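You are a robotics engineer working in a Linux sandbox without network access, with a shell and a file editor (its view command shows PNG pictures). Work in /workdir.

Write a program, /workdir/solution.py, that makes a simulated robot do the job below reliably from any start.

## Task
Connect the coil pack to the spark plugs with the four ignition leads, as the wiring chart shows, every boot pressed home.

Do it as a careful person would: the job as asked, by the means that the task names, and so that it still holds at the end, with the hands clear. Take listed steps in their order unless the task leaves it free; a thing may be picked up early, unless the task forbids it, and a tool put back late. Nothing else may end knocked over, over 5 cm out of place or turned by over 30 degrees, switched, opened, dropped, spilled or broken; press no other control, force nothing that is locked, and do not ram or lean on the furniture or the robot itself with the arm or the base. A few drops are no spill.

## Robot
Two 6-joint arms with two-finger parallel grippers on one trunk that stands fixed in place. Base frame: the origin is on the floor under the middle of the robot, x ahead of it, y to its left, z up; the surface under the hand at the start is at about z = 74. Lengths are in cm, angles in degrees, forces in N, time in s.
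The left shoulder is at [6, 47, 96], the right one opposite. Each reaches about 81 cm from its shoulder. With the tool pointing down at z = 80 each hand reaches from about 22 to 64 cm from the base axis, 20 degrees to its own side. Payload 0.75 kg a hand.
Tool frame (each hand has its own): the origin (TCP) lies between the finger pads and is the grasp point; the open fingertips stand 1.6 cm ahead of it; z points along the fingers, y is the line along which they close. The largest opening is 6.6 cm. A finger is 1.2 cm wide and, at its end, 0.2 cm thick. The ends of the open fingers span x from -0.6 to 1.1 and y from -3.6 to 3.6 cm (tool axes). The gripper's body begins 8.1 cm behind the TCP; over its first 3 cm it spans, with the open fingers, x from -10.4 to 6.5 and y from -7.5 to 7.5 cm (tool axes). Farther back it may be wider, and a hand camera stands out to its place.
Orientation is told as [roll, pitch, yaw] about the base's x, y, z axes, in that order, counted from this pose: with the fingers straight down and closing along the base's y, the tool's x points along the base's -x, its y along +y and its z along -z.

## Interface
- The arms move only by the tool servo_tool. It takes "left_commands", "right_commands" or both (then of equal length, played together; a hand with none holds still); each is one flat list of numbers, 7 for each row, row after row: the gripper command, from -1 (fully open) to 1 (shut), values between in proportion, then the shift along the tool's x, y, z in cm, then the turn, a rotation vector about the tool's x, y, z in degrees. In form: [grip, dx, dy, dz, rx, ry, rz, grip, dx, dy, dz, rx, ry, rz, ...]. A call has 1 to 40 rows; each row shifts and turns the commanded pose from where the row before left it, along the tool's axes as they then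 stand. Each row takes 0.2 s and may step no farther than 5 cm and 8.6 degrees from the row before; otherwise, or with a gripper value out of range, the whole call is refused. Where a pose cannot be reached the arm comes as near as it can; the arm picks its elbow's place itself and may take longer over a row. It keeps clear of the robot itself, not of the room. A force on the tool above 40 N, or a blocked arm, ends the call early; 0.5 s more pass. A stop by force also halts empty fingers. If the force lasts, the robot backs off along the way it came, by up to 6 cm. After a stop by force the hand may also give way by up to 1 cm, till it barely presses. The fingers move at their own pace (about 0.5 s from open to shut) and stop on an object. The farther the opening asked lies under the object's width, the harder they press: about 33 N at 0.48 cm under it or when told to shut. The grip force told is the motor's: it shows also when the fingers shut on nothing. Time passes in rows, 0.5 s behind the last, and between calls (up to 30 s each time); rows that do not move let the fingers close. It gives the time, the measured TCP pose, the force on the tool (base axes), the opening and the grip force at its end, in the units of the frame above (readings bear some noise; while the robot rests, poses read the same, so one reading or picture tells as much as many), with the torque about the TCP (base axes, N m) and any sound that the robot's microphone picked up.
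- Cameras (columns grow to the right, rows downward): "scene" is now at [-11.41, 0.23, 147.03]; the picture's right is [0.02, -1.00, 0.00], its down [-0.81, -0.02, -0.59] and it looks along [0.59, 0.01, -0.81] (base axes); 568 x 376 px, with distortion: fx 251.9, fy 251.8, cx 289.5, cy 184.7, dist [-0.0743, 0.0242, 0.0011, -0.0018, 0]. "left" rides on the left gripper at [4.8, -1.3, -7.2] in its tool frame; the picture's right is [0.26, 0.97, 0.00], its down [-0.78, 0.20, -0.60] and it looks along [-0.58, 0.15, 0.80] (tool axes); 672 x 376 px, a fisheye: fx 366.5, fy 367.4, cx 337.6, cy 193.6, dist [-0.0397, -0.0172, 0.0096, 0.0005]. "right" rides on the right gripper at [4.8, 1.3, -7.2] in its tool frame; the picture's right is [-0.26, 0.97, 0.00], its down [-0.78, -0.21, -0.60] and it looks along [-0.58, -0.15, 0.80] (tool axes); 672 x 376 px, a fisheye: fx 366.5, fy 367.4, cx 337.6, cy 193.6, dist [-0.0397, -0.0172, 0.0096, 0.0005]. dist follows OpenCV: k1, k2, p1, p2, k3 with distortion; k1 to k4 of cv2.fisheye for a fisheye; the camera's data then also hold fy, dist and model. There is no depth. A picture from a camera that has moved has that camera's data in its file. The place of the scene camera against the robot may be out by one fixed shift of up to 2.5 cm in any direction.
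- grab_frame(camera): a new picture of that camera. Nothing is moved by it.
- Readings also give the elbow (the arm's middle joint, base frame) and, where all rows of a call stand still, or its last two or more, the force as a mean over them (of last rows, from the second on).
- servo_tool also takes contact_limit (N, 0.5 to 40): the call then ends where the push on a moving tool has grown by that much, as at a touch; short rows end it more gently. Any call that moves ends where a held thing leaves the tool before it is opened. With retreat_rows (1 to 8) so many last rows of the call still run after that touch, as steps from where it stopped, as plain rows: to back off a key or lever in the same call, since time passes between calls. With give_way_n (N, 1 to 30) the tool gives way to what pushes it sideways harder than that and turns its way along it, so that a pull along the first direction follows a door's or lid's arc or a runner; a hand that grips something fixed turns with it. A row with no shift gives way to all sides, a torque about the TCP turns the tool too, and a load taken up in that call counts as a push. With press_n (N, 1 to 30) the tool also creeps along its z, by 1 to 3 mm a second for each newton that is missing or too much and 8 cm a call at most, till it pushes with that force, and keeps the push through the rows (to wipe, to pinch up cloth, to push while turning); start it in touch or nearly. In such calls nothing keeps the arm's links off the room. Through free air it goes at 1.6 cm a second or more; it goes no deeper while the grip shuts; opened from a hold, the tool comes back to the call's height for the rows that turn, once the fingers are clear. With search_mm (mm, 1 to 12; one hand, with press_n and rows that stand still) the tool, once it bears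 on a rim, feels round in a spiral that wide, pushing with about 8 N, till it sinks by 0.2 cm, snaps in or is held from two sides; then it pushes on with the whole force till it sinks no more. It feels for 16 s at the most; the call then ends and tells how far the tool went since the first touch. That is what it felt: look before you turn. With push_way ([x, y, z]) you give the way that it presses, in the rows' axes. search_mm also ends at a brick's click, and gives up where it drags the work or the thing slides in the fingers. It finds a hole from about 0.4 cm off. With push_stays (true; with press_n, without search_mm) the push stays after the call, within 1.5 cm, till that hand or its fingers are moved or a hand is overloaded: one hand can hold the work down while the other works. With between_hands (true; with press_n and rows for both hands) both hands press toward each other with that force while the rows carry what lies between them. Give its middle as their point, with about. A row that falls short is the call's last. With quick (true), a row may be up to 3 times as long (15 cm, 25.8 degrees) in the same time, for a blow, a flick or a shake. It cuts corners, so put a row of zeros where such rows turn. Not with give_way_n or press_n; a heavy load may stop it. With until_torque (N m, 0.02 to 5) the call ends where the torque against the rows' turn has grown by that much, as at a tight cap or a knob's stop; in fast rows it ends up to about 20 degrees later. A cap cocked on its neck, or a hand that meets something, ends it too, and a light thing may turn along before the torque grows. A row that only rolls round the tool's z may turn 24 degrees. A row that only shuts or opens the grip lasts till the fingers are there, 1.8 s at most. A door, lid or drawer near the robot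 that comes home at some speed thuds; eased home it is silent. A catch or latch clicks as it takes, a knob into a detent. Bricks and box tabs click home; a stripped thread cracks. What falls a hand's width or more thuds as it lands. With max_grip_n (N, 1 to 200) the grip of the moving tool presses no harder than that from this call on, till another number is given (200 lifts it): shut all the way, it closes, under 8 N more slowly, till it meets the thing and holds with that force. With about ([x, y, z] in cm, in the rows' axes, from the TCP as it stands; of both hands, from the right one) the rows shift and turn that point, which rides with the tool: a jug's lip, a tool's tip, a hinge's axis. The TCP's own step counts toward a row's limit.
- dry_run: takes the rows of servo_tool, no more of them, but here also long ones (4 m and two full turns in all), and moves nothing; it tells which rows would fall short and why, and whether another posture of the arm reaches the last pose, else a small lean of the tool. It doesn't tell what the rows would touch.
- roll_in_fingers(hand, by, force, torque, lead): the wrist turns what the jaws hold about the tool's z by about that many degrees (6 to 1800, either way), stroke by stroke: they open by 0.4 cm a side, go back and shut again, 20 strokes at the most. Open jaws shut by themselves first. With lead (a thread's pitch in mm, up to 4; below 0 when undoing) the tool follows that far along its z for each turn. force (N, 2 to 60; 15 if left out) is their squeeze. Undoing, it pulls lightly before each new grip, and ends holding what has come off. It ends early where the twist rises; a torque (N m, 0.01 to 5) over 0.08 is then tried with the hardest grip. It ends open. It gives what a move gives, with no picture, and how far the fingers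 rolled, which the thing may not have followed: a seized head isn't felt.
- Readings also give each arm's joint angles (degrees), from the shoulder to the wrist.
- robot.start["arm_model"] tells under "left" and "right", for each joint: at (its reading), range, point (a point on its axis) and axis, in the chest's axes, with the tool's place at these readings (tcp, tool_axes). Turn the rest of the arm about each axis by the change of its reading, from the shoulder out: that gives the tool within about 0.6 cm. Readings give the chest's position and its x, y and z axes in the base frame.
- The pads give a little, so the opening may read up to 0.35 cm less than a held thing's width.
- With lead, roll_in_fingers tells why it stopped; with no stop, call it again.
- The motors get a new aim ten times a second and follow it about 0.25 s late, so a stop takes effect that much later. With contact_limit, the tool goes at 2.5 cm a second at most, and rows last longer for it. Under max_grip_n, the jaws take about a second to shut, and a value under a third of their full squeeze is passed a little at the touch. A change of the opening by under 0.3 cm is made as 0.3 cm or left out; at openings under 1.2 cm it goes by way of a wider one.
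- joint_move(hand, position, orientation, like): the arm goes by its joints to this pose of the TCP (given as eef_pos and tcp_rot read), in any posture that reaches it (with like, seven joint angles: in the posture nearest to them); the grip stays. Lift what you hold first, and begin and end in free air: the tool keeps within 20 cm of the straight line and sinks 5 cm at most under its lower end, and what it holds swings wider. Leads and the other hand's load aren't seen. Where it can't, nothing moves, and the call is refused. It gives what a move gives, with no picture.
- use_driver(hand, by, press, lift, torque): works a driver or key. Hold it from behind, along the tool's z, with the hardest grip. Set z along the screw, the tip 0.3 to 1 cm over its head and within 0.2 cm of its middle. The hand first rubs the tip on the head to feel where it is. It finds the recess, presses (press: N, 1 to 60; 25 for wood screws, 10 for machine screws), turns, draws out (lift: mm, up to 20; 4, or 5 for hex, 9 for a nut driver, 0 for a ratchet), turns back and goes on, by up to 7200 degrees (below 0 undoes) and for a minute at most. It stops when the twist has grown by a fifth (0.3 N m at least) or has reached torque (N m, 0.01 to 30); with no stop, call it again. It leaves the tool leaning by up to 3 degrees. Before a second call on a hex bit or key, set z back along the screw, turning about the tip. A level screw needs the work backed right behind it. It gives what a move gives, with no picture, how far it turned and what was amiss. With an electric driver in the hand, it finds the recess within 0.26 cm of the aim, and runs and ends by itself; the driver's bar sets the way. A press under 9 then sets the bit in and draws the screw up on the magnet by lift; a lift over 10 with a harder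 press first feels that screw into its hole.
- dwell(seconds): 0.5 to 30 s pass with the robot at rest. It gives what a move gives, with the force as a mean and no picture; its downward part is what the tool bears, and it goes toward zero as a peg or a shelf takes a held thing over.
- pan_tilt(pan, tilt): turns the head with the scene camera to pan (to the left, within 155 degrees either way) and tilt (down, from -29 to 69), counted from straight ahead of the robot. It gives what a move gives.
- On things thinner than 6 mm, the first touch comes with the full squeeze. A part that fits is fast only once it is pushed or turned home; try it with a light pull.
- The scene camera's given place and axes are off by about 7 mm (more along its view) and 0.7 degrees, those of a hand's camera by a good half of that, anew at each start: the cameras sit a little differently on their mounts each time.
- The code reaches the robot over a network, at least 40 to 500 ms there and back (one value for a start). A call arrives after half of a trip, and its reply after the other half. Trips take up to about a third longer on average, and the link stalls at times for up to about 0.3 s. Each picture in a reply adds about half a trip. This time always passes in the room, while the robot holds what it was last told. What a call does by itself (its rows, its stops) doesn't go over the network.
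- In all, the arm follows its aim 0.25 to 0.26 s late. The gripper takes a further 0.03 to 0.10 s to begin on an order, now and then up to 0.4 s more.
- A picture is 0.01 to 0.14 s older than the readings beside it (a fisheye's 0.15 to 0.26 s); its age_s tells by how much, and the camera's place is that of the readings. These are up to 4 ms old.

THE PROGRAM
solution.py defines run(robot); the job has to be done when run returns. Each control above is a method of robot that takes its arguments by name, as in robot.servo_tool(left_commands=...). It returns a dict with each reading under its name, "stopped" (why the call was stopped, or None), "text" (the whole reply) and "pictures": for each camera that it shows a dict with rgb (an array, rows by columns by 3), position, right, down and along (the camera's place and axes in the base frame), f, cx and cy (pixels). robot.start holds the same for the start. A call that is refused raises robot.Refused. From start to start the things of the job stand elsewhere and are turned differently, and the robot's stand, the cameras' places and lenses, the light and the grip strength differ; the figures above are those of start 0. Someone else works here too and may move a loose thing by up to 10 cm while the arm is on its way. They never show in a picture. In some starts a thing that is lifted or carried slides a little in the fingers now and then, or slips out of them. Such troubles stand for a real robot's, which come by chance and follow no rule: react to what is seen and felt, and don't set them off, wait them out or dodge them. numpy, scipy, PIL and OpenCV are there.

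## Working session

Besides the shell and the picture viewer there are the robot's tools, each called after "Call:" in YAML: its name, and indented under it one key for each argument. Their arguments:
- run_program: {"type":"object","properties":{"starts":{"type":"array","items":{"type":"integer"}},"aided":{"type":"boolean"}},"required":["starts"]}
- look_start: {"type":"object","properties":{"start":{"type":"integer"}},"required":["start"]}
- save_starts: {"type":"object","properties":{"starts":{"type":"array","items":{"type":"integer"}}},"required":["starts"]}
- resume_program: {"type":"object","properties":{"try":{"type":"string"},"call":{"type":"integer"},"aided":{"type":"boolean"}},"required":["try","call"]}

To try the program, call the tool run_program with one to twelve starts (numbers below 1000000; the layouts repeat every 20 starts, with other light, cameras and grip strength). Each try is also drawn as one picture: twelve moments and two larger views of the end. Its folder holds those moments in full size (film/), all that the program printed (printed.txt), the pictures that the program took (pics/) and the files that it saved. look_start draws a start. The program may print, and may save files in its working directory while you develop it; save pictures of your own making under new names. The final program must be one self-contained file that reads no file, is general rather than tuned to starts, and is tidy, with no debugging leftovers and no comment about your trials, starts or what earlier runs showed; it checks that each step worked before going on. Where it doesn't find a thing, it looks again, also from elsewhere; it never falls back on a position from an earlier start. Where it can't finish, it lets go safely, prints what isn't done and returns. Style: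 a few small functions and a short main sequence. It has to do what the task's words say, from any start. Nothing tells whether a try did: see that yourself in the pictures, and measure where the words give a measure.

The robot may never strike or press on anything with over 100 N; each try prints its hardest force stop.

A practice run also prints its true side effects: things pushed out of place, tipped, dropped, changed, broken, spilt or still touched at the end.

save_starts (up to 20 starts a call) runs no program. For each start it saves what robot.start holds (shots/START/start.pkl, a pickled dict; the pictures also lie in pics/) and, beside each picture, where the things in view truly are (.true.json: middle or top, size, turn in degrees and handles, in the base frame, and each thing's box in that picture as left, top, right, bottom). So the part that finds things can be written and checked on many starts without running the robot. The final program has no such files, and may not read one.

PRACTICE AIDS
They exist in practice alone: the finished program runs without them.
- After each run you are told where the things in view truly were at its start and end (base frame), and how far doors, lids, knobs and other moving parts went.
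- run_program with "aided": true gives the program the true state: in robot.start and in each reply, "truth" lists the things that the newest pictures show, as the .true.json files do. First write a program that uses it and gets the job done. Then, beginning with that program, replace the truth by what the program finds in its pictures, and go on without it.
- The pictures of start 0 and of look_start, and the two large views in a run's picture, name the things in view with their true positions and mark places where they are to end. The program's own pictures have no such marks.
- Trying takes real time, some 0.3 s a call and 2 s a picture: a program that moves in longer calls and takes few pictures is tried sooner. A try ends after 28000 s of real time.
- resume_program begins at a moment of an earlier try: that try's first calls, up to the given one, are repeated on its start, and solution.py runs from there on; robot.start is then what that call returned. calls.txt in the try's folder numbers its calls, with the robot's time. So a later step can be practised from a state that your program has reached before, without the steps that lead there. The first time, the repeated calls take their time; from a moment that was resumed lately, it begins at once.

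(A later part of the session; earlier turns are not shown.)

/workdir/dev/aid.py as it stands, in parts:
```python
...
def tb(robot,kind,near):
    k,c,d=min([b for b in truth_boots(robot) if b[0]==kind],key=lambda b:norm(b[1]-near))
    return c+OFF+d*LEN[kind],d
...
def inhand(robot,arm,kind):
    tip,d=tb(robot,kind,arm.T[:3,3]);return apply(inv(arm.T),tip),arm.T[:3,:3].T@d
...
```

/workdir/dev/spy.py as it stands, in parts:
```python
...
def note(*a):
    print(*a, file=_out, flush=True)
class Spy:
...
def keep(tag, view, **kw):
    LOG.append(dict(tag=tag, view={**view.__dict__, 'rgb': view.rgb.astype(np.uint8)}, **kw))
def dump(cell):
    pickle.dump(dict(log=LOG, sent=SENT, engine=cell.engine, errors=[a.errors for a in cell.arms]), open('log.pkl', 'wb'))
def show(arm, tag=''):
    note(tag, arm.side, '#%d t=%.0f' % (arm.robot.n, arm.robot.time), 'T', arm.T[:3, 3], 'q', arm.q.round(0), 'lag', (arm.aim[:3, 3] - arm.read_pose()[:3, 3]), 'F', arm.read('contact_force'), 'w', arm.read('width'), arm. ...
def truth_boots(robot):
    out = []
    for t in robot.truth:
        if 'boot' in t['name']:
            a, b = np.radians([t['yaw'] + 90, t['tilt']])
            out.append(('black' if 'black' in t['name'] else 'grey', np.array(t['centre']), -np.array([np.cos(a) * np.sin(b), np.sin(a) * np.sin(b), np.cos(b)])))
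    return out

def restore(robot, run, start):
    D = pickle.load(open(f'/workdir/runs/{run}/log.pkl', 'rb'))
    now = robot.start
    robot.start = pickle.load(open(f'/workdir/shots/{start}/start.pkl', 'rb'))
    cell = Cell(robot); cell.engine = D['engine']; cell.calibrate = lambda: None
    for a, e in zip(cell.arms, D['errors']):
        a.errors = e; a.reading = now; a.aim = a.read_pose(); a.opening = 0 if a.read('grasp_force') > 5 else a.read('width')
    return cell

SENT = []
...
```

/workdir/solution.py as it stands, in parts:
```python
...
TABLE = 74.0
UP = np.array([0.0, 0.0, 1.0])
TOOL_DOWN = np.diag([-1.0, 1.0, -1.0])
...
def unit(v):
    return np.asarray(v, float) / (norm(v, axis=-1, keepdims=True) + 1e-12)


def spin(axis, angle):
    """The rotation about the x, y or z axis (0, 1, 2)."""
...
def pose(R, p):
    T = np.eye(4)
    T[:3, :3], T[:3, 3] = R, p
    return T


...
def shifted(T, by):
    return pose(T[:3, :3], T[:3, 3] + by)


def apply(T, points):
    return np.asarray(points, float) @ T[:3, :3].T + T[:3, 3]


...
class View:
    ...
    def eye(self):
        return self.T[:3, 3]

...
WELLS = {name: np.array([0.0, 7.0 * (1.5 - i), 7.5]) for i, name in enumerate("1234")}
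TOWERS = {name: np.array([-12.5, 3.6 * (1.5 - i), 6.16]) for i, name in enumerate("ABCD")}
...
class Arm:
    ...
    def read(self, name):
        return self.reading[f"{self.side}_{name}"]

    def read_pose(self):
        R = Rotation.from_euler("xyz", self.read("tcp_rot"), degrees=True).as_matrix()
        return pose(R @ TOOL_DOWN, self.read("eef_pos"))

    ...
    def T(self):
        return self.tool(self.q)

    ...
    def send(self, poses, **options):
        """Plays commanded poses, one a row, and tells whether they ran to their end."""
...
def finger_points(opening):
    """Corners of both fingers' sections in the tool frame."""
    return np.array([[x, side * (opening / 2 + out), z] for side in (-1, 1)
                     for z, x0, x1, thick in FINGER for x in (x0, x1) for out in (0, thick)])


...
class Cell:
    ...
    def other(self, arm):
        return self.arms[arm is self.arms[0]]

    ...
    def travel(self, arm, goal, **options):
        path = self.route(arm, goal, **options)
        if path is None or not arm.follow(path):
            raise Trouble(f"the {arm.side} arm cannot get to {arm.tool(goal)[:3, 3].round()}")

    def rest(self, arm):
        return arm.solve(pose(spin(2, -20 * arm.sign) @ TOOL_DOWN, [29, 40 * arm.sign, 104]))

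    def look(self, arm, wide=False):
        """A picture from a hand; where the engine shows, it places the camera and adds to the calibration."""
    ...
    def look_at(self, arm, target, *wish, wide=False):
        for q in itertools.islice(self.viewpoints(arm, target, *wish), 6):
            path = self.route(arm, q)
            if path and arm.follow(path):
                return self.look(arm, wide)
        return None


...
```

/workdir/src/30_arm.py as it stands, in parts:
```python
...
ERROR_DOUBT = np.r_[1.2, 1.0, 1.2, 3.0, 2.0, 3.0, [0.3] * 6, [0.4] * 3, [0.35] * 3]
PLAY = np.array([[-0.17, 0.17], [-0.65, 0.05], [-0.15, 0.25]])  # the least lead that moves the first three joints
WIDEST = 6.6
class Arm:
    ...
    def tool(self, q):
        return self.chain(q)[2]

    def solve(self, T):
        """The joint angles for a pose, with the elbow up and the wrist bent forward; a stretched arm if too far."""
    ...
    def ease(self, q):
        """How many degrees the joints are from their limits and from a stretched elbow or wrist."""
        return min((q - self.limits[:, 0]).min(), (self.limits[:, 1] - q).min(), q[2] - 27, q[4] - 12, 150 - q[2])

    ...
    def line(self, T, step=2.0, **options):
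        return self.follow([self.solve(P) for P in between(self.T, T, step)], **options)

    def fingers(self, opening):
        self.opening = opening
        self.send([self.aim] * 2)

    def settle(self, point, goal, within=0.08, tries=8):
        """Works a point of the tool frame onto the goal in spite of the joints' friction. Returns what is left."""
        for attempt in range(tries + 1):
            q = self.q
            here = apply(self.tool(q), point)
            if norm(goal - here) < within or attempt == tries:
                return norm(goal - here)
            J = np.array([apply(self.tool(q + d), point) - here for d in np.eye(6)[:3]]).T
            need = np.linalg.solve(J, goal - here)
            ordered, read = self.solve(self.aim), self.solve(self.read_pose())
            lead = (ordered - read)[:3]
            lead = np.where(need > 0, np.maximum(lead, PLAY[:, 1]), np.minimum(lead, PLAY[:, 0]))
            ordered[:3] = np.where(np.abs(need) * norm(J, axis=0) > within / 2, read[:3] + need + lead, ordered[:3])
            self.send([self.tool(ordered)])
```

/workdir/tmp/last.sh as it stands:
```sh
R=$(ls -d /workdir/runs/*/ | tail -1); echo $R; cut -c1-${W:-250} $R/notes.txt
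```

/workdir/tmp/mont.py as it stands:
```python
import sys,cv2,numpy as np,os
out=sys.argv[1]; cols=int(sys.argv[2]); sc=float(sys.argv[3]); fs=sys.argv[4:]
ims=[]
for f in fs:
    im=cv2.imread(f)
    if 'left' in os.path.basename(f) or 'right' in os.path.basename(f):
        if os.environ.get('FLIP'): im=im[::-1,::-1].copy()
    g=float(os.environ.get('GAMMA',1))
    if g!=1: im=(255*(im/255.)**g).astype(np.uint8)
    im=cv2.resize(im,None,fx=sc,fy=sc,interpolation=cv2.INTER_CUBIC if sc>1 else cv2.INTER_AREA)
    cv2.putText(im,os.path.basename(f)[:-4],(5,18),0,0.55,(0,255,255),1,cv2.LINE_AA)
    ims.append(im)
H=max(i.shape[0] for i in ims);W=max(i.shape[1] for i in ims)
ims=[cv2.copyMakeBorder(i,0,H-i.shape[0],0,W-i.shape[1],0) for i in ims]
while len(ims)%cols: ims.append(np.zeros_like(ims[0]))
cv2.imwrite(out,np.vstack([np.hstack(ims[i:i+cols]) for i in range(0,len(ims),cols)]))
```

```bash
cd /workdir; W=330 sh tmp/last.sh
```

```text
/workdir/runs/011_start0/
lifted #2 tip [-16.97 -14.12   6.  ] d [-0.96 -0.29 -0.  ] grey [-11.46 -18.4   -7.28] [-0.77 -0.5  -0.39] dq [-0.    0.12  0.07 -0.03 -0.07 -0.12] F [1.1, 0.9, -5.6] [0.1, -0.1, 0.1] w 1.6 [ 5.25 -0.04  4.24] [ 0.81 -0.02  0.58]
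hover right #3 t=108 T [ 43.45 -10.43  91.49] q [ 62.  33.  86. -60.  68. 111.] lag [-0.38  0.2  -0.25] F [5.8, 11.1, -3.5] w 1.6 32.8
hover #6 tip [ 0.38 -0.3   3.4 ] d [-0.  0. -1.] grey [-0.44 -4.24  3.75] [-0.21  0.08 -0.97] dq [ 0.51 -0.12  0.83 -0.42 -0.51  1.08] F [5.8, 11.1, -3.5] [-0.05, 0.13, -0.04] w 1.6 [ 5.12 -0.09  4.18] [ 0.81 -0.01  0.58]
over #7 tip [0.42 0.12 2.7 ] d [-0.02  0.01 -1.  ] grey [-0.54 -3.95  2.95] [-0.21  0.07 -0.97] dq [ 0.55  1.3   0.81  0.01 -0.61  1.1 ] F [0.2, 0.9, 3.3] [-0.11, 0.12, -0.07] w 1.6 [ 5.31 -0.16  4.18] [ 0.83 -0.03  0.56]
over #8 tip [0.22 0.12 2.1 ] d [-0.02  0.01 -1.  ] grey [-0.74 -4.15  2.25] [-0.21  0.07 -0.97] dq [ 0.43  1.37  0.57  0.54 -0.65  0.57] F [2.1, 1.2, 2.0] [-0.15, -0.03, -0.03] w 1.6 [ 5.26 -0.15  4.17] [ 0.83 -0.03  0.56]
over #9 tip [0.22 0.12 1.7 ] d [-0.02  0.01 -1.  ] grey [-0.64 -3.95  1.95] [-0.21  0.07 -0.97] dq [ 0.41  1.34  0.65 -0.1  -0.74  0.71] F [0.5, -1.0, 3.3] [-0.13, 0.12, -0.1] w 1.6 [ 5.34 -0.18  4.17] [ 0.83 -0.03  0.56]
over #10 tip [0.12 0.12 1.3 ] d [-0.02  0.01 -1.  ] grey [-0.64 -4.05  1.95] [-0.21  0.07 -0.97] dq [ 0.43  1.2   0.5   0.42 -0.65  0.58] F [1.5, 1.2, 1.4] [-0.16, -0.02, 0.09] w 1.6 [ 5.28 -0.11  4.13] [ 0.82 -0.03  0.57]
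over #11 tip [0.22 0.12 1.3 ] d [-0.02  0.01 -1.  ] grey [-0.64 -4.05  1.95] [-0.21  0.07 -0.97] dq [ 0.4   1.11  0.64 -0.08 -0.82  0.55] F [-0.6, -2.0, 1.9] [0.04, 0.1, -0.02] w 1.6 [ 5.24 -0.08  4.19] [ 0.83 -0.03  0.56]
f=0 #12 tip [ 0.02 -0.27  1.3 ] d [-0.02  0.01 -1.  ] grey [-0.64 -4.05  1.95] [-0.21  0.07 -0.97] dq [ 0.4   0.36  0.27  0.43 -0.49 -0.08] F [1.4, 1.8, -3.6] [0.16, -0.1, 0.05] w 1.6 [ 5.27 -0.04  4.15] [ 0.83 -0.    0.56]
f=3 #13 tip [-0.28  0.03  0.8 ] d [-0.02  0.01 -1.  ] grey [-0.81 -4.46  0.84] [-0.2   0.07 -0.98] dq [ 0.38  0.73  0.4   0.57 -0.57  0.36] F [2.4, 4.8, 0.6] [-0.18, -0.07, 0.07] w 1.6 [ 5.27 -0.09  4.26] [ 0.81 -0.02  0.58]
f=0 #14 tip [0.22 0.02 1.4 ] d [-0.02  0.01 -1.  ] grey [-0.68 -3.84  1.66] [-0.23  0.08 -0.97] dq [ 0.36  0.85  0.34  0.26 -0.52  0.26] F [0.7, 1.6, -0.4] [0.0, 0.11, 0.05] w 1.6 [ 5.3  -0.13  4.11] [ 0.83 -0.02  0.56]
f=3 #15 tip [-0.53 -0.25  0.7 ] d [-0.03  0.01 -1.  ] grey [-0.81 -4.46  1.04] [-0.2   0.07 -0.98] dq [ 0.38  0.62 -0.04  0.45 -0.33  0.03] F [-1.3, -2.8, -1.0] [0.12, -0.08, 0.1] w 1.6 [ 5.28 -0.06  4.23] [ 0.82 -0.    0.58]
f=0 #16 tip [0.22 0.12 1.3 ] d [-0.02  0.01 -1.  ] grey [-0.68 -3.84  1.56] [-0.23  0.08 -0.97] dq [ 0.38  1.01  0.27 -0.06 -0.6   0.57] F [-3.2, -5.4, 0.9] [-0.1, 0.06, -0.09] w 1.6 [ 5.3  -0.06  4.18] [ 0.83 -0.02  0.56]
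f=3 #17 tip [-0.53 -0.25  0.8 ] d [-0.03  0.01 -1.  ] grey [-0.94 -4.45  1.05] [-0.21  0.07 -0.97] dq [ 0.37  0.7   0.02  0.39 -0.41 -0.05] F [-2.4, -6.7, -1.3] [0.14, -0.1, 0.11] w 1.6 [5.24 0.01 4.16] [ 0.82 -0.    0.57]
f=0 #18 tip [0.28 0.1  1.3 ] d [-0.  0. -1.] grey [-0.68 -3.74  1.66] [-0.23  0.08 -0.97] dq [ 0.35  0.95  0.42 -0.11 -0.69  0.81] F [-0.5, -1.8, -0.1] [-0.08, 0.1, -0.08] w 1.6 [ 5.26 -0.04  4.26] [ 0.82 -0.02  0.58]
f=3 #19 tip [-0.43 -0.15  0.8 ] d [-0.03  0.01 -1.  ] grey [-0.91 -4.56  1.04] [-0.2   0.07 -0.98] dq [ 0.32  0.68  0.23  0.57 -0.33 -0.19] F [-0.4, -0.7, -0.5] [0.15, -0.12, 0.05] w 1.6 [5.26 0.   4.21] [ 0.82 -0.01  0.57]
f=0 #20 tip [0.28 0.1  1.3 ] d [-0.  0. -1.] grey [-0.58 -3.74  1.66] [-0.23  0.08 -0.97] dq [ 0.37  0.83  0.53 -0.07 -0.64  0.74] F [1.2, 1.9, 0.7] [-0.1, 0.1, -0.07] w 1.6 [ 5.25 -0.06  4.22] [ 0.82 -0.02  0.58]
f=3 #21 tip [-0.43 -0.15  0.8 ] d [-0.03  0.01 -1.  ] grey [-1.01 -4.76  0.94] [-0.2   0.07 -0.98] dq [ 0.32  0.73  0.38  0.54 -0.36 -0.22] F [1.4, 3.7, -1.5] [0.15, -0.09, 0.08] w 1.6 [ 5.25 -0.01  4.25] [ 0.82 -0.01  0.57]
f=0 #22 tip [0.28 0.1  1.3 ] d [-0.  0. -1.] grey [-0.61 -3.54  1.77] [-0.25  0.08 -0.97] dq [ 0.29  0.9   0.44 -0.02 -0.55  1.04] F [1.0, 1.3, 0.6] [-0.08, 0.1, -0.09] w 1.6 [ 5.27 -0.04  4.25] [ 0.82 -0.01  0.58]
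f=3 #23 tip [-0.53 -0.35  0.8 ] d [-0.03  0.01 -1.  ] grey [-1.01 -4.76  1.14] [-0.2   0.07 -0.98] dq [ 0.31  0.62  0.34  0.38 -0.89  0.39] F [-3.3, -6.7, -1.0] [0.15, -0.08, 0.1] w 1.6 [ 5.32 -0.01  4.21] [0.82 0.   0.57]
f=0 #24 tip [0.28 0.   1.4 ] d [-0.  0. -1.] grey [-0.74 -4.05  1.75] [-0.21  0.07 -0.97] dq [ 0.29  0.81  0.61 -0.07 -0.88  1.01] F [-0.9, -2.8, 0.9] [-0.06, 0.08, -0.05] w 1.6 [ 5.24 -0.09  4.23] [ 0.82 -0.01  0.57]
f=3 #25 tip [-0.53 -0.06  0.8 ] d [-0.03  0.01 -1.  ] grey [-0.81 -4.46  1.04] [-0.2   0.07 -0.98] dq [ 0.26  0.44  0.54  0.47 -0.73  0.14] F [0.5, 2.4, -1.4] [0.08, -0.08, 0.0] w 1.6 [ 5.25 -0.01  4.18] [ 0.82 -0.01  0.58]
f=0 #26 tip [0.22 0.12 1.4 ] d [-0.02  0.01 -1.  ] grey [-0.68 -3.75  1.76] [-0.23  0.07 -0.97] dq [ 0.24  0.89  0.54  0.12 -0.72  0.83] F [-0.2, 1.4, 0.5] [-0.12, 0.1, -0.07] w 1.6 [ 5.3  -0.08  4.13] [ 0.83 -0.02  0.56]
f=3 #27 tip [-0.53 -0.25  0.8 ] d [-0.03  0.01 -1.  ] grey [-0.91 -4.56  1.04] [-0.2   0.07 -0.98] dq [ 0.26  0.45  0.43  0.38 -0.56  0.21] F [-1.2, -1.9, -3.0] [0.18, -0.05, 0.07] w 1.6 [ 5.26 -0.05  4.22] [ 0.82 -0.    0.57]
f=0 #28 tip [0.22 0.12 1.4 ] d [-0.02  0.01 -1.  ] grey [-0.64 -3.95  1.65] [-0.21  0.07 -0.97] dq [ 0.25  0.9   0.5  -0.13 -0.74  0.67] F [-0.8, -2.7, 0.5] [-0.12, 0.07, -0.08] w 1.6 [ 5.23 -0.03  4.16] [ 0.83 -0.02  0.56]
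f=3 #29 tip [-0.53 -0.15  0.7 ] d [-0.03  0.01 -1.  ] grey [-0.91 -4.46  0.94] [-0.2   0.07 -0.98] dq [ 0.27  0.62  0.49  0.11 -0.54  0.55] F [-2.2, -5.4, -1.8] [0.12, -0.07, 0.11] w 1.6 [ 5.27 -0.03  4.29] [ 0.82 -0.    0.58]
f=0 #30 tip [0.22 0.12 1.4 ] d [-0.02  0.01 -1.  ] grey [-0.78 -3.84  1.76] [-0.23  0.08 -0.97] dq [ 0.28  0.89  0.66 -0.14 -0.98  0.91] F [-2.2, -3.1, 1.2] [-0.07, 0.09, -0.06] w 1.6 [ 5.28 -0.01  4.16] [ 0.83 -0.02  0.56]
f=3 #31 tip [-0.63 -0.16  0.7 ] d [-0.03  0.01 -1.  ] grey [-0.91 -4.47  0.94] [-0.2   0.06 -0.98] dq [ 0.26  0.46  0.58  0.13 -0.84  0.62] F [-1.5, -3.5, -2.2] [0.14, -0.06, 0.08] w 1.6 [ 5.28 -0.06  4.23] [ 0.81 -0.    0.58]
f=0 #32 tip [0.18 0.2  1.3 ] d [-0.  0. -1.] grey [-0.65 -3.96  1.55] [-0.21  0.07 -0.97] dq [ 0.23  0.93  0.66 -0.26 -0.73  1.2 ] F [-1.2, -3.7, 0.6] [0.05, 0.15, 0.1] w 1.6 [ 5.31 -0.03  4.21] [ 0.82 -0.01  0.58]
f=3 #33 tip [-0.53 -0.15  0.8 ] d [-0.03  0.01 -1.  ] grey [-1.01 -4.76  0.94] [-0.2   0.07 -0.98] dq [ 0.17  0.65  0.65  0.46 -0.57 -0.07] F [0.2, -0.1, -1.1] [0.14, -0.06, 0.06] w 1.6 [ 5.3  -0.03  4.21] [ 0.82 -0.01  0.57]
f=0 #34 tip [0.22 0.12 1.4 ] d [-0.02  0.01 -1.  ] grey [-0.58 -3.64  1.66] [-0.23  0.08 -0.97] dq [ 0.18  0.78  0.67 -0.05 -0.82  0.67] F [0.5, 1.2, 0.4] [-0.08, 0.11, -0.08] w 1.6 [ 5.27 -0.09  4.16] [ 0.83 -0.02  0.56]
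f=3 #35 tip [-0.53 -0.06  0.7 ] d [-0.03  0.01 -1.  ] grey [-0.75 -4.36  0.95] [-0.21  0.07 -0.97] dq [ 0.19  0.36  0.66  0.38 -0.49  0.3 ] F [1.9, 3.8, -2.0] [0.03, -0.13, -0.05] w 1.6 [ 5.28 -0.03  4.27] [ 0.82 -0.01  0.58]
f=0 #36 tip [0.22 0.22 1.4 ] d [-0.02  0.01 -1.  ] grey [-0.58 -3.95  1.66] [-0.23  0.07 -0.97] dq [ 0.18  0.91  0.65 -0.02 -0.72  0.86] F [-0.2, 0.1, 1.7] [-0.1, 0.12, -0.09] w 1.6 [ 5.3  -0.04  4.14] [ 0.83 -0.02  0.56]
f=3 #37 tip [-0.63 -0.16  0.7 ] d [-0.03  0.01 -1.  ] grey [-0.91 -4.56  0.84] [-0.2   0.07 -0.98] dq [ 0.24  0.47  0.38  0.37 -0.03  0.08] F [4.5, 6.9, -2.8] [0.16, -0.09, 0.06] w 1.6 [ 5.29 -0.04  4.17] [ 0.82 -0.01  0.58]
f=0 #38 tip [0.22 0.22 1.3 ] d [-0.02  0.01 -1.  ] grey [-0.58 -3.75  1.56] [-0.23  0.07 -0.97] dq [ 0.26  1.02  0.23  0.16 -0.41  0.5 ] F [0.3, -0.2, 0.1] [-0.02, 0.09, -0.08] w 1.6 [ 5.32 -0.07  4.16] [ 0.83 -0.02  0.56]
f=3 #39 tip [-0.53 -0.15  0.8 ] d [-0.03  0.01 -1.  ] grey [-1.04 -4.45  1.05] [-0.21  0.07 -0.97] dq [ 0.25  0.69  0.06  0.52 -0.36 -0.05] F [-2.1, -3.6, -2.2] [0.14, -0.1, 0.04] w 1.6 [ 5.31 -0.02  4.18] [ 0.82 -0.01  0.57]
f=0 #40 tip [0.18 0.1  1.3 ] d [-0.  0. -1.] grey [-0.58 -3.75  1.66] [-0.23  0.07 -0.97] dq [ 0.2   0.81  0.6  -0.12 -0.73  1.1 ] F [-0.3, -1.1, 0.0] [-0.1, 0.15, -0.06] w 1.6 [ 5.3  -0.09  4.22] [ 0.82 -0.01  0.58]
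f=3 #41 tip [-0.53 -0.15  0.8 ] d [-0.03  0.01 -1.  ] grey [-1.11 -4.86  0.84] [-0.2   0.07 -0.98] dq [ 0.17  0.6   0.55  0.36 -0.49  0.16] F [-0.8, -0.8, -2.4] [0.16, -0.05, 0.11] w 1.6 [ 5.22 -0.08  4.2 ] [ 0.82 -0.01  0.58]
f=0 #42 tip [0.22 0.22 1.4 ] d [-0.02  0.01 -1.  ] grey [-0.61 -3.64  1.67] [-0.25  0.08 -0.97] dq [ 0.24  0.96  0.46  0.14 -0.43  0.59] F [0.6, 3.2, 0.8] [-0.08, 0.09, -0.05] w 1.6 [ 5.28 -0.09  4.13] [ 0.83 -0.02  0.56]
f=3 #43 tip [-0.63 -0.26  0.8 ] d [-0.03  0.01 -1.  ] grey [-0.91 -4.46  1.04] [-0.2   0.07 -0.98] dq [ 0.23  0.67  0.14  0.34 -0.33  0.51] F [-1.4, -2.2, -2.5] [0.17, -0.05, 0.06] w 1.6 [ 5.25 -0.04  4.16] [0.82 0.   0.58]
f=0 #44 tip [0.22 0.22 1.3 ] d [-0.02  0.01 -1.  ] grey [-0.68 -3.75  1.56] [-0.23  0.07 -0.97] dq [ 0.22  0.9   0.62 -0.06 -0.57  0.91] F [-0.5, 1.3, 0.4] [-0.07, 0.07, -0.09] w 1.6 [ 5.34 -0.06  4.19] [ 0.83 -0.02  0.56]
f=3 #45 tip [-0.63 -0.35  0.8 ] d [-0.03  0.01 -1.  ] grey [-1.01 -4.76  1.04] [-0.2   0.07 -0.98] dq [ 0.23  0.49  0.72  0.03 -0.94  0.68] F [-2.5, -5.5, -2.0] [0.16, -0.1, 0.1] w 1.6 [5.24 0.02 4.2 ] [0.82 0.01 0.58]
f=0 #46 tip [0.22 0.12 1.4 ] d [-0.02  0.01 -1.  ] grey [-0.58 -3.75  1.76] [-0.23  0.07 -0.97] dq [ 0.18  0.85  0.66 -0.07 -0.84  1.06] F [-0.9, -1.7, 0.9] [-0.11, 0.08, -0.04] w 1.6 [ 5.27 -0.05  4.16] [ 0.83 -0.01  0.56]
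f=3 #47 tip [-0.53 -0.16  0.8 ] d [-0.03  0.01 -1.  ] grey [-0.91 -4.56  1.04] [-0.2   0.07 -0.98] dq [ 0.25  0.37  0.7   0.25 -0.73  0.42] F [-1.9, -2.4, -2.2] [0.13, -0.09, 0.09] w 1.6 [ 5.21 -0.02  4.2 ] [ 0.82 -0.    0.58]
f=0 #48 tip [0.22 0.22 1.4 ] d [-0.02  0.01 -1.  ] grey [-0.58 -3.75  1.76] [-0.23  0.07 -0.97] dq [ 0.27  0.94  0.57  0.16 -0.61  0.99] F [-0.6, -0.6, 2.4] [-0.08, 0.11, -0.07] w 1.6 [ 5.34 -0.05  4.13] [ 0.83 -0.02  0.56]
f=3 #49 tip [-0.48 -0.27  0.9 ] d [-0.02  0.01 -1.  ] grey [-1.01 -4.76  1.14] [-0.2   0.07 -0.98] dq [ 0.25  0.44  0.42  0.65 -0.64  0.02] F [-0.9, -2.5, -2.2] [0.15, -0.06, 0.07] w 1.56 [ 5.28 -0.    4.2 ] [ 0.81 -0.    0.58]
f=0 #50 tip [0.22 0.22 1.4 ] d [-0.02  0.01 -1.  ] grey [-0.58 -3.65  1.66] [-0.23  0.07 -0.97] dq [ 0.21  0.63  0.74 -0.1  -0.71  0.79] F [-0.3, -0.7, -0.4] [-0.06, 0.14, -0.04] w 1.6 [ 5.23 -0.04  4.15] [ 0.83 -0.02  0.56]
f=3 #51 tip [-0.53 -0.06  0.8 ] d [-0.03  0.01 -1.  ] grey [-0.91 -4.57  0.94] [-0.2   0.06 -0.98] dq [ 0.19  0.22  0.86  0.37 -0.6   0.24] F [1.1, 3.1, -2.0] [0.07, -0.1, 0.01] w 1.56 [ 5.25 -0.04  4.17] [ 0.82 -0.01  0.58]
relax #53 tip [-0.38 -0.27  1.  ] d [-0.02  0.01 -1.  ] grey [-0.84 -4.45  1.35] [-0.21  0.07 -0.97] dq [ 0.01 -0.19  0.12  0.1  -0.77  0.33] F [-0.8, -0.7, -4.3] [0.19, 0.11, 0.02] w 1.56 [5.23 0.06 4.26] [0.81 0.   0.58]
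open #54 tip [-2.18 -5.09 -6.14] d [-0.56  0.83  0.02] grey [-3.39 -9.65 -6.6 ] [-0.48  0.87 -0.  ] dq [ 0.   -0.18  0.11  0.15 -0.91  0.3 ] F [-0.5, -1.8, 0.5] [0.07, 0.07, 0.08] w 3.57 [10.97 -5.    8.59] [ 0.47  0.57 -0.67]
back #55 tip [-2.18 -5.09 -6.14] d [-0.56  0.83  0.02] grey [-3.39 -9.65 -6.6 ] [-0.48  0.87 -0.  ] dq [ 0.32 -0.53  0.26  0.74 -0.53 -0.  ] F [0.9, 0.3, -5.4] [0.11, -0.09, 0.07] w 3.57 [11.12 -5.37 16.14] [ 0.47  0.57 -0.67]
```

```bash
cd /workdir; cat > dev/exp6.py <<'EOF'
def run(robot):
    robot=Spy(robot);cell=restore(robot,'007_start0',0);L,R=cell.arms
    hole=apply(cell.engine,WELLS['4']);yaw=-20
    def st(tag):
        t,d=tb(robot,'black',hole);note(tag,'#%d'%robot.n,'tip',t-hole,'d',d,'T',R.T[:3,3]-hole,R.T[:3,2],'F',R.read('contact_force'),R.read('wrist_torque'),'w',R.read('width'),*inhand(robot,R,'black'))
        return (t-hole)[2]
    try:
        R.send([R.aim]);st('start')
        for f in (8,12,16,20,24,28):
            way=(R.aim[:3,:3].T@-UP).tolist()
            ok=R.send([R.aim]*15,press_n=f,push_way=way,give_way_n=1);R.aim=R.read_pose();st('f=%d'%f)
            if f==8:note(R.reading['text'])
            if R.reading.get('heard'):break
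    except Exception: note(traceback.format_exc())
    dump(cell)
EOF
cat src/[1-4]*.py dev/spy.py dev/aid.py dev/exp6.py > solution.py
```

```text
(no output)
```

Call:
resume_program:
  try: "007_start0"
  call: 77
  aided: true

```text
start 0: the program ran to its end; ended at 149 s after 7 calls; force stops 0; side effects: ht plug is still touched; picture: runs/012_start0/film.png
truly, at the start (base frame, cm): blue ignition lead middle [43.3, 34.2, 74.8]; long black boot middle [32.2, 41.9, 75.3], turned -114.0 degrees; short grey boot middle [31.6, 36.1, 74.9], turned -112.0 degrees; blue ignition lead middle [42.9, 29.5, 74.8]; long black boot middle [29.6, 31.4, 75.3], turned -87.0 degrees; short grey boot middle [31.4, 26.8, 74.8], turned -88.0 degrees; blue ignition lead middle [43.0, -22.0, 74.6]; long black boot middle [29.5, -23.5, 75.3], turned -74.0 degrees; short grey boot middle [32.7, -27.6, 74.8], turned -74.0 degrees; blue ignition lead middle [35.9, -32.2, 74.6]; long black boot middle [22.7, -29.2, 75.3], turned -93.0 degrees; short grey boot middle [24.4, -34.1, 74.8], turned -93.0 degrees; wiring chart middle [62.4, -4.7, 87.3], turned -92.0 degrees
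truly, at the end (base frame, cm): blue ignition lead middle [43.3, 34.2, 74.8]; long black boot middle [32.2, 41.9, 75.3], turned -114.0 degrees; short grey boot middle [31.6, 36.1, 74.9], turned -112.0 degrees; blue ignition lead middle [42.9, 29.5, 74.8]; long black boot middle [29.6, 31.4, 75.3], turned -87.0 degrees; short grey boot middle [31.4, 26.8, 74.8], turned -88.0 degrees; blue ignition lead middle [44.1, -11.5, 94.2]; long black boot middle [43.0, -10.5, 80.2], turned -56.0 degrees; short grey boot middle [46.7, -12.8, 83.5], turned -55.0 degrees; blue ignition lead middle [35.9, -32.2, 74.6]; long black boot middle [22.7, -29.2, 75.3], turned -93.0 degrees; short grey boot middle [24.4, -34.1, 74.8], turned -93.0 degrees; wiring chart middle [62.4, -4.7, 87.3], turned -92.0 degrees
```

```bash
cd /workdir; W=330 sh tmp/last.sh
```

```text
/workdir/runs/012_start0/
start #1 tip [-0.03 -0.02 -1.19] d [-0.06 -0.04 -1.  ] T [-0.05 -0.07  5.46] [ 0.72  0.42 -0.55] F [-3.7, -2.2, 1.4] [0.13, -0.22, 0.07] w 2.45 [ 5.54 -0.01  3.69] [ 0.87 -0.01  0.49]
f=8 #2 tip [-0.02 -0.03 -1.29] d [-0.06 -0.04 -1.  ] T [-0.03 -0.04  5.35] [ 0.72  0.42 -0.55] F [-6.8, -6.2, 15.4] [-0.27, 0.28, 0.2] w 2.45 [ 5.54 -0.    3.67] [ 0.87 -0.    0.49]
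time: 130.9
left_eef_pos: [31.53, 6.34, 95.96]
left_tcp_rot: [19.3, -24.6, -84.3]
left_contact_force: [0.6, 0.0, 1.1]
left_mean force: [0.59, 0.3, 0.73]
left_wrist_torque: [0.14, 0.06, -0.01]
left_width: 6.6
left_grasp_force: 0.0
left_joint angles: [61.5, 8.8, 0.0, 104.0, -14.2, 38.3, -9.7]
left_elbow: [10.99, 37.79, 124.69]
right_eef_pos: [43.93, -10.37, 87.34]
right_tcp_rot: [-1.5, -58.4, 31.0]
right_contact_force: [-6.8, -6.2, 15.4]
right_mean force: [-4.98, -4.73, 8.55]
right_wrist_torque: [-0.27, 0.28, 0.2]
right_width: 2.45
right_grasp_force: 33.0
right_joint angles: [50.8, 23.8, 0.0, 117.0, -132.0, 24.9, 145.5]
right_elbow: [17.12, -33.4, 121.0]
right joints allow a turn about the tool's z of: [30.0, -320.0]
chest position: [-0.06, -0.05, 96.0]
chest axes: [[1.0, 0.0, 0.0004], [0.0, 1.0, 0.0002], [-0.0004, -0.0002, 1.0]]
head pan, tilt: [0.1, 52.0]
f=12 #3 tip [-0.07  0.01 -1.5 ] d [-0.04 -0.03 -1.  ] T [-0.11 -0.14  5.17] [ 0.73  0.43 -0.53] F [-4.5, -4.0, 14.0] [-0.2, 0.25, 0.11] w 2.45 [5.59 0.06 3.64] [ 0.87 -0.01  0.49]
f=16 #4 tip [-0.07  0.01 -1.6 ] d [-0.04 -0.03 -1.  ] T [-0.12 -0.16  5.03] [ 0.74  0.43 -0.52] F [-3.8, -3.9, 16.6] [-0.07, 0.03, 0.21] w 2.45 [5.59 0.09 3.54] [ 0.88 -0.01  0.47]
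f=20 #5 tip [-0.07 -0.1  -1.8 ] d [-0.04 -0.03 -1.  ] T [-0.17 -0.2   4.86] [ 0.75  0.44 -0.5 ] F [-2.8, -2.7, 22.4] [-0.25, 0.1, 0.11] w 2.45 [ 5.7  -0.02  3.44] [ 0.89 -0.01  0.45]
f=24 #6 tip [-0.02 -0.06 -2.2 ] d [-0.03 -0.02 -1.  ] T [-0.21 -0.24  4.42] [ 0.76  0.44 -0.48] F [-2.4, -2.9, 26.8] [-0.22, -0.01, 0.04] w 2.45 [ 5.7  -0.01  3.38] [ 0.89 -0.01  0.45]
   call 7 servo_tool {'press_n': 28, 'give_way_n': 1} {'heard': 'snap'}
f=28 #7 tip [-0.02  0.   -4.8 ] d [-0. -0. -1.] T [-0.38 -0.34  1.8 ] [ 0.77  0.44 -0.46] F [-4.3, -5.4, 35.9] [-0.51, 0.24, -0.05] w 2.45 [5.65 0.   3.45] [ 0.89 -0.02  0.46]
```

```bash
cd /workdir; python3 - <<'EOF'
s=open('src/30_arm.py').read()
i=s.index('    def settle(')
s=s[:i]+'''    def correct(self, point, goal, R, fine=0.03):
        """One command that takes a point of the tool frame to the goal, with a lead against the joints' friction."""
        q, read, ordered = self.q, self.solve(self.read_pose()), self.solve(self.aim)
        need = self.solve(pose(R, goal - R @ point)) - q
        need[3:] *= np.abs(need[3:]) > 0.4
        need[:3] = 0
        here = apply(self.tool(q + need), point)
        J = np.array([apply(self.tool(q + need + d), point) - here for d in np.eye(6)[:3]]).T
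        need[:3] = np.linalg.solve(J, goal - here)
        lead = np.where(need > 0, np.maximum(ordered - read, PLAY[:, 1]), np.minimum(ordered - read, PLAY[:, 0]))
        moves = np.abs(need) * np.r_[norm(J, axis=0), 1, 1, 1] > fine
        return self.send([self.tool(np.where(moves, read + need + lead, ordered))])

    def settle(self, point, goal, R, within=0.08, tries=8):
        """Works a point of the tool frame onto the goal. Returns how far off it stays."""
        for _ in range(tries):
            if norm(goal - apply(self.T, point)) < within or not self.correct(point, goal, R, within / 2):
                break
        return norm(goal - apply(self.T, point))

    def press(self, force, rows=15):
        """Pushes straight down, giving way sideways. Tells whether something snapped."""
        self.send([self.aim] * rows, press_n=force, push_way=(-UP @ self.aim[:3, :3]).tolist(), give_way_n=1)
        self.aim = self.read_pose()
        return "snap" in str(self.reading.get("heard"))
'''
s=s.replace("PLAY = np.array([[-0.17, 0.17], [-0.65, 0.05], [-0.15, 0.25]])  # the least lead that moves the first three joints",
"PLAY = np.array([[-0.17, 0.17], [-0.65, 0.05], [-0.15, 0.25]] + [[-0.3, 0.3]] * 3)  # the least lead that moves a joint")
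open('src/30_arm.py','w').write(s)
s=open('dev/spy.py').read()
s=s.replace("""    return cell
""","""        q = a.solve(a.aim)
        a.reading = robot.joint_move(hand=a.side, position=a.aim[:3,3].tolist(), orientation=Rotation.from_matrix(a.aim[:3,:3]@TOOL_DOWN).as_euler('xyz',degrees=True).tolist(), like=np.insert(q,2,0).tolist())
    return cell
""")
open('dev/spy.py','w').write(s)
EOF
cat > dev/aid.py <<'EOF'
LEN={'black':3.5,'grey':2.0};OFF=np.array([.42,.2,0]);GRIP={'black':5.9,'grey':2.85};DEPTH={'black':4.7,'grey':1.45}
def tb(robot,kind,near):
    bs=[b for b in truth_boots(robot) if b[0]==kind and norm(b[1]-near)<9]
    if not bs:
        robot.grab_frame(camera='scene');bs=[b for b in truth_boots(robot) if b[0]==kind]
    k,c,d=min(bs,key=lambda b:norm(b[1]-near))
    return c+OFF+d*LEN[kind],d
def pick(cell,arm,kind,near,alpha=35,heading=None):
    robot=cell.robot
    tip,d=tb(robot,kind,near);G=tip-d*GRIP[kind];n=-UP if heading is None else spin(2,heading)[:,0];n=unit(n-d*(d@n));a=np.radians(alpha)
    z=np.cos(a)*n+np.sin(a)*d;x=np.cos(a)*d-np.sin(a)*n;Rm=np.column_stack([x,np.cross(z,x),z])
    T=pose(Rm,G-Rm@[.35,0,.3]);low=apply(T,finger_points(3))[:,2].min();T=shifted(T,-z*max(0,TABLE+.1-low)/-z[2])
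    note('grip in tool',apply(inv(T),G),'q',arm.solve(T),arm.ease(arm.solve(T)))
    arm.opening=4.2 if kind=='black' else 3.6
    back=UP if heading is None else -z
    cell.travel(arm,arm.solve(shifted(T,6*back)));keep('above',cell.look(arm),T=arm.T,truth=truth_boots(robot),kind=kind);show(arm,'above')
    arm.line(shifted(T,1.0*back),step=1.5);show(arm,'near');note(arm.settle(np.zeros(3),T[:3,3],Rm,.1));show(arm,'settled')
    arm.fingers(0);show(arm,'shut');keep('shut',cell.look(arm),T=arm.T,truth=truth_boots(robot),kind=kind)
    arm.line(shifted(T,(13 if heading is None else 3)*UP));show(arm,'lifted');keep('lifted',cell.look(arm),T=arm.T,truth=truth_boots(robot),kind=kind)
def inhand(robot,arm,kind):
    tip,d=tb(robot,kind,arm.T[:3,3]);return apply(inv(arm.T),tip),arm.T[:3,:3].T@d
def over(tip,d,hole,yaw):
    y=unit(np.array([0,1,0])-d*d[1]);A=np.column_stack([d,y,np.cross(d,y)])
    Y=spin(2,yaw)[:,1];Rm=np.column_stack([-UP,Y,np.cross(-UP,Y)])@A.T
    return pose(Rm,hole-Rm@tip)
def insert(cell,arm,kind,hole,yaw,via=(),watch=0):
    robot=cell.robot;o=cell.other(arm)
    def st(tag):
        t,d=tb(robot,kind,hole);note(tag,'#%d'%robot.n,'tip',t-hole,'d',d,'mine',apply(arm.T,tip)-hole,arm.T[:3,:3]@way,'lead',arm.solve(arm.aim)-arm.solve(arm.read_pose()),'F',arm.read('contact_force'),'w',arm.read('width'))
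    tip,way=inhand(robot,arm,kind);note('inhand',tip,way)
    for p,h in via: cell.travel(arm,arm.solve(over(tip,way,apply(cell.engine,p),h)))
    cell.travel(arm,arm.solve(over(tip,way,hole+3*UP,yaw)));show(arm,'hover')
    keep('watch',cell.look_at(o,hole+2*UP,watch,30,30),T=arm.T,truth=truth_boots(robot),kind=kind)
    tip,way=inhand(robot,arm,kind);note('inhand',tip,way)
    T=over(tip,way,hole+1.2*UP,yaw);R=T[:3,:3]
    arm.line(T,step=.7);st('low')
    keep('own',cell.look(arm),T=arm.T,truth=truth_boots(robot),kind=kind);keep('watch',cell.look(o),T=arm.T,truth=truth_boots(robot),kind=kind)
    stall=0
    for i in range(20):
        e=apply(arm.T,tip)-hole
        arm.correct(tip,hole+UP*(e[2]-(.2 if e[2]>-.4 else .5) if norm(e[:2])<.1 or e[2]>.5 or e[2]<-.2 else e[2]),R);st('step')
        z=(apply(arm.T,tip)-hole)[2]
        stall=stall+1 if e[2]-z<.08 and z<.1 else 0
        if stall>=2 or z<-DEPTH[kind]+.7:break
    for f in (8,14,20,26,29):
        snap=arm.press(f,10);st('press %d'%f)
        if snap:break
    keep('own',cell.look(arm),T=arm.T,truth=truth_boots(robot),kind=kind);keep('watch',cell.look(o),T=arm.T,truth=truth_boots(robot),kind=kind)
    st('relaxed')
    arm.fingers(3.6 if kind=='black' else 2.5);show(arm,'open')
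    arm.send([arm.aim@pose(np.eye(3),[0,0,-k]) for k in(1,2,4,6,8)]);show(arm,'back')
    keep('own',cell.look(arm),T=arm.T,truth=truth_boots(robot),kind=kind);keep('watch',cell.look(o),T=arm.T,truth=truth_boots(robot),kind=kind)
    st('left')
def park(cell,arm):
    arm.line(shifted(arm.T,-5*unit(arm.T[:3,2]*[1,1,0])+3*UP));cell.travel(arm,cell.rest(arm))
EOF
cat > dev/exp7.py <<'EOF'
def run(robot):
    robot=Spy(robot);cell=restore(robot,'007_start0',0);L,R=cell.arms;E=cell.engine
    try:
        robot.grab_frame(camera='scene')
        pick(cell,L,'black',[29.6,31.4,75])
        w=apply(E,WELLS['2'])
        insert(cell,L,'black',w,-80,via=[([0,18,12],-80)],watch=40)
        note(truth_boots(robot))
        pick(cell,L,'grey',w,35,-80)
        insert(cell,L,'grey',apply(E,TOWERS['D']),-20,watch=80)
        park(cell,R);park(cell,L);robot.grab_frame(camera='scene');note(robot.n,truth_boots(robot))
    except Exception: note(traceback.format_exc())
    dump(cell)
EOF
cat src/[1-4]*.py dev/spy.py dev/aid.py dev/exp7.py > solution.py; sed -n 46,52p runs/007_start0/calls.txt
```

```text
46 83.3 s servo_tool
47 83.3 s grab_frame
48 89.2 s servo_tool
49 89.3 s grab_frame
50 93.9 s servo_tool
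51 94.7 s servo_tool
52 94.7 s grab_frame
```

Call:
resume_program:
  try: "007_start0"
  call: 48
  aided: true

```text
start 0: the program ran to its end; ended at 144 s after 49 calls; force stops 0; side effects: none; picture: runs/013_start0/film.png
truly, at the start (base frame, cm): blue ignition lead middle [43.3, 34.2, 74.8]; long black boot middle [32.2, 41.9, 75.3], turned -114.0 degrees; short grey boot middle [31.6, 36.1, 74.9], turned -112.0 degrees; blue ignition lead middle [42.9, 29.5, 74.8]; long black boot middle [29.6, 31.4, 75.3], turned -87.0 degrees; short grey boot middle [31.4, 26.8, 74.8], turned -88.0 degrees; blue ignition lead middle [43.0, -22.0, 74.6]; long black boot middle [29.5, -23.5, 75.3], turned -74.0 degrees; short grey boot middle [32.7, -27.6, 74.8], turned -74.0 degrees; blue ignition lead middle [35.9, -32.2, 74.6]; long black boot middle [22.7, -29.2, 75.3], turned -93.0 degrees; short grey boot middle [24.4, -34.1, 74.8], turned -93.0 degrees; wiring chart middle [62.4, -4.7, 87.3], turned -92.0 degrees
truly, at the end (base frame, cm): blue ignition lead middle [52.2, 8.3, 78.7]; long black boot middle [52.6, 20.9, 75.1], turned -6.0 degrees; short grey boot middle [49.7, 18.4, 75.0], turned 24.0 degrees; blue ignition lead middle [47.9, 4.9, 83.6]; long black boot middle [43.0, 3.5, 80.2], turned -167.0 degrees; short grey boot middle [42.1, 16.6, 81.5], turned -154.0 degrees; blue ignition lead middle [43.0, -22.0, 74.6]; long black boot middle [29.5, -23.5, 75.3], turned -74.0 degrees; short grey boot middle [32.7, -27.6, 74.8], turned -74.0 degrees; blue ignition lead middle [35.9, -32.2, 74.6]; long black boot middle [22.7, -29.2, 75.3], turned -93.0 degrees; short grey boot middle [24.4, -34.1, 74.8], turned -93.0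 degrees; wiring chart middle [62.4, -4.7, 87.3], turned -92.0 degrees
```

```bash
cd /workdir; W=230 sh tmp/last.sh
```

```text
/workdir/runs/013_start0/
grip in tool [0.35 0.   0.73] q [ 20.74  37.98 104.92  14.19  70.34  14.95] 25.023505412823766
above left #6 t=96 T [32.63 32.18 81.24] q [ 20.  30. 106.  13.  78.  16.] lag [ 0.49 -0.4   0.47] F [-7.1, 3.3, 2.2] w 4.22 0.0
near left #7 t=97 T [32.57 32.16 76.42] q [ 20.  37. 106.  14.  72.  15.] lag [ 0.54 -0.38  0.28] F [-7.6, 3.4, 3.6] w 4.22 0.1
0.22971740114070716
settled left #15 t=103 T [32.95 31.85 75.58] q [ 21.  38. 105.  14.  71.  15.] lag [ 0.33 -0.01  0.61] F [4.7, -2.8, -3.5] w 4.22 0.0
shut left #16 t=104 T [32.87 31.9  75.56] q [ 21.  38. 105.  14.  71.  15.] lag [ 0.4  -0.05  0.63] F [4.7, -2.7, -0.5] w 1.6 33.0
lifted left #19 t=107 T [32.64 31.99 87.53] q [ 21.  23. 104.  13.  88.  19.] lag [ 0.46 -0.21  1.16] F [-0.6, 1.9, -5.2] w 1.6 33.1
inhand [ 5.11 -0.13  4.08] [0.81 0.   0.59]
hover left #23 t=116 T [43.09  4.65 89.68] q [  38.   28.   98.   75.   34. -100.] lag [ 0.43 -0.6   1.36] F [-7.8, 6.3, 1.4] w 1.56 32.9
inhand [4.89 0.23 4.26] [0.82 0.01 0.57]
low #27 tip [-0.43  0.26  0.5 ] d [-0.    0.02 -1.  ] mine [-0.31  0.07  0.5 ] [-0.01  0.02 -1.  ] lead [-0.24 -0.57  0.01  0.86  0.12 -0.45] F [2.6, -0.8, 3.5] w 1.56
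step #32 tip [-0.44  0.32  0.  ] d [-0.01  0.03 -1.  ] mine [-0.32  0.01  0.  ] [-0.01  0.   -1.  ] lead [-0.3  -0.2  -0.61  0.11 -0.09 -0.35] F [-5.3, 3.9, 7.3] w 2.21
step #33 tip [-0.34  0.22  0.  ] d [-0.01  0.03 -1.  ] mine [-0.25 -0.11 -0.01] [-0.01 -0.   -1.  ] lead [-0.45  0.02 -0.52  0.73 -0.31 -1.27] F [-10.6, 7.5, 8.6] w 2.41
step #34 tip [-0.03  0.16 -0.1 ] d [-0.    0.02 -1.  ] mine [ 0.1  -0.06 -0.09] [ 0.01 -0.   -1.  ] lead [-0.46 -0.86  0.36  0.35 -0.28 -0.57] F [3.9, -3.5, 2.7] w 2.45
press 8 #35 tip [-0.02  0.   -1.8 ] d [-0.  0. -1.] mine [ 0.16 -0.22 -1.81] [ 0.01 -0.01 -1.  ] lead [0. 0. 0. 0. 0. 0.] F [0.8, -3.0, 4.7] w 2.45
press 14 #36 tip [-0.03  0.06 -2.7 ] d [-0.    0.02 -1.  ] mine [ 0.22 -0.34 -2.7 ] [ 0.02 -0.02 -1.  ] lead [0. 0. 0. 0. 0. 0.] F [-5.6, 4.1, 14.7] w 2.45
press 20 #37 tip [-0.03 -0.04 -2.8 ] d [-0.    0.02 -1.  ] mine [ 0.26 -0.41 -2.83] [ 0.02 -0.03 -1.  ] lead [0. 0. 0. 0. 0. 0.] F [-5.0, 3.4, 20.8] w 2.45
   call 38 servo_tool {'press_n': 26, 'give_way_n': 1} {'heard': 'snap'}
press 26 #38 tip [-0.02  0.   -4.8 ] d [-0.  0. -1.] mine [ 0.25 -0.38 -4.82] [ 0.03 -0.04 -1.  ] lead [0. 0. 0. 0. 0. 0.] F [2.1, -2.8, 18.9] w 2.45
relaxed #42 tip [-0.02  0.   -4.8 ] d [-0.  0. -1.] mine [ 0.24 -0.39 -4.82] [ 0.03 -0.04 -1.  ] lead [ 0.02 -0.03 -0.03 -0.18 -0.09  0.18] F [1.7, -2.5, 18.9] w 2.45
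open left #43 t=141 T [43.16  4.26 83.09] q [  37.   38.  101.  101.   36. -131.] lag [ 0.03 -0.01 -0.01] F [-1.2, 1.1, -0.2] w 3.54 0.0
back left #44 t=142 T [41.08 12.5  83.32] q [  29.   30.  116.  102.   43. -140.] lag [ 0.52 -1.47  3.79] F [7.7, -4.5, -6.6] w 3.54 0.1
left #48 tip [-0.03  0.06 -4.8 ] d [-0.    0.02 -1.  ] mine [-2.06  7.86 -4.55] [ 0.02 -0.04 -1.  ] lead [ 1.69 -4.4  -2.82 -5.95 -2.83  9.68] F [6.6, -3.7, -6.2] w 3.54
[('black', array([52.6, 20.9, 75.1]), array([-0.1 , -0.99, -0.1 ])), ('grey', array([49.7, 18.4, 75. ]), array([ 0.38, -0.86, -0.34])), ('black', array([43. ,  3.5, 80.2]), array([-0.  ,  0.02, -1.  ])), ('grey', array([42.1, 16.6
grip in tool [ 0.35 -0.    0.3 ] q [ 31.62  85.38  11.23  39.51 145.52 -41.1 ] -26.523043135505276
Traceback (most recent call last):
  File "solution.py", line 704, in run
    pick(cell,L,'grey',w,35,-80)
    ~~~~^^^^^^^^^^^^^^^^^^^^^^^^
  File "solution.py", line 656, in pick
    cell.travel(arm,arm.solve(shifted(T,6*back)));keep('above',cell.look(arm),T=arm.T,truth=truth_boots(robot),kind=kind);show(arm,'above')
    ~~~~~~~~~~~^^^^^^^^^^^^^^^^^^^^^^^^^^^^^^^^^^
  File "solution.py", line 517, in travel
    raise Trouble(f"the {arm.side} arm cannot get to {arm.tool(goal)[:3, 3].round()}")
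<run_path>.Trouble: the left arm cannot get to [40. 20. 84.]
```

```bash
cd /workdir; ls runs/013_start0/pics | grep png | tail -16; FLIP=1 GAMMA=0.7 python3 tmp/mont.py tmp/a.png 3 0.9 $(ls runs/013_start0/pics/*.png | tail -12)
```

```text
066_scene.png
069_left.png
083_left.png
087_left.png
094_right.png
097_left.png
099_right.png
110_left.png
112_right.png
116_left.png
118_right.png
119_scene.png
```

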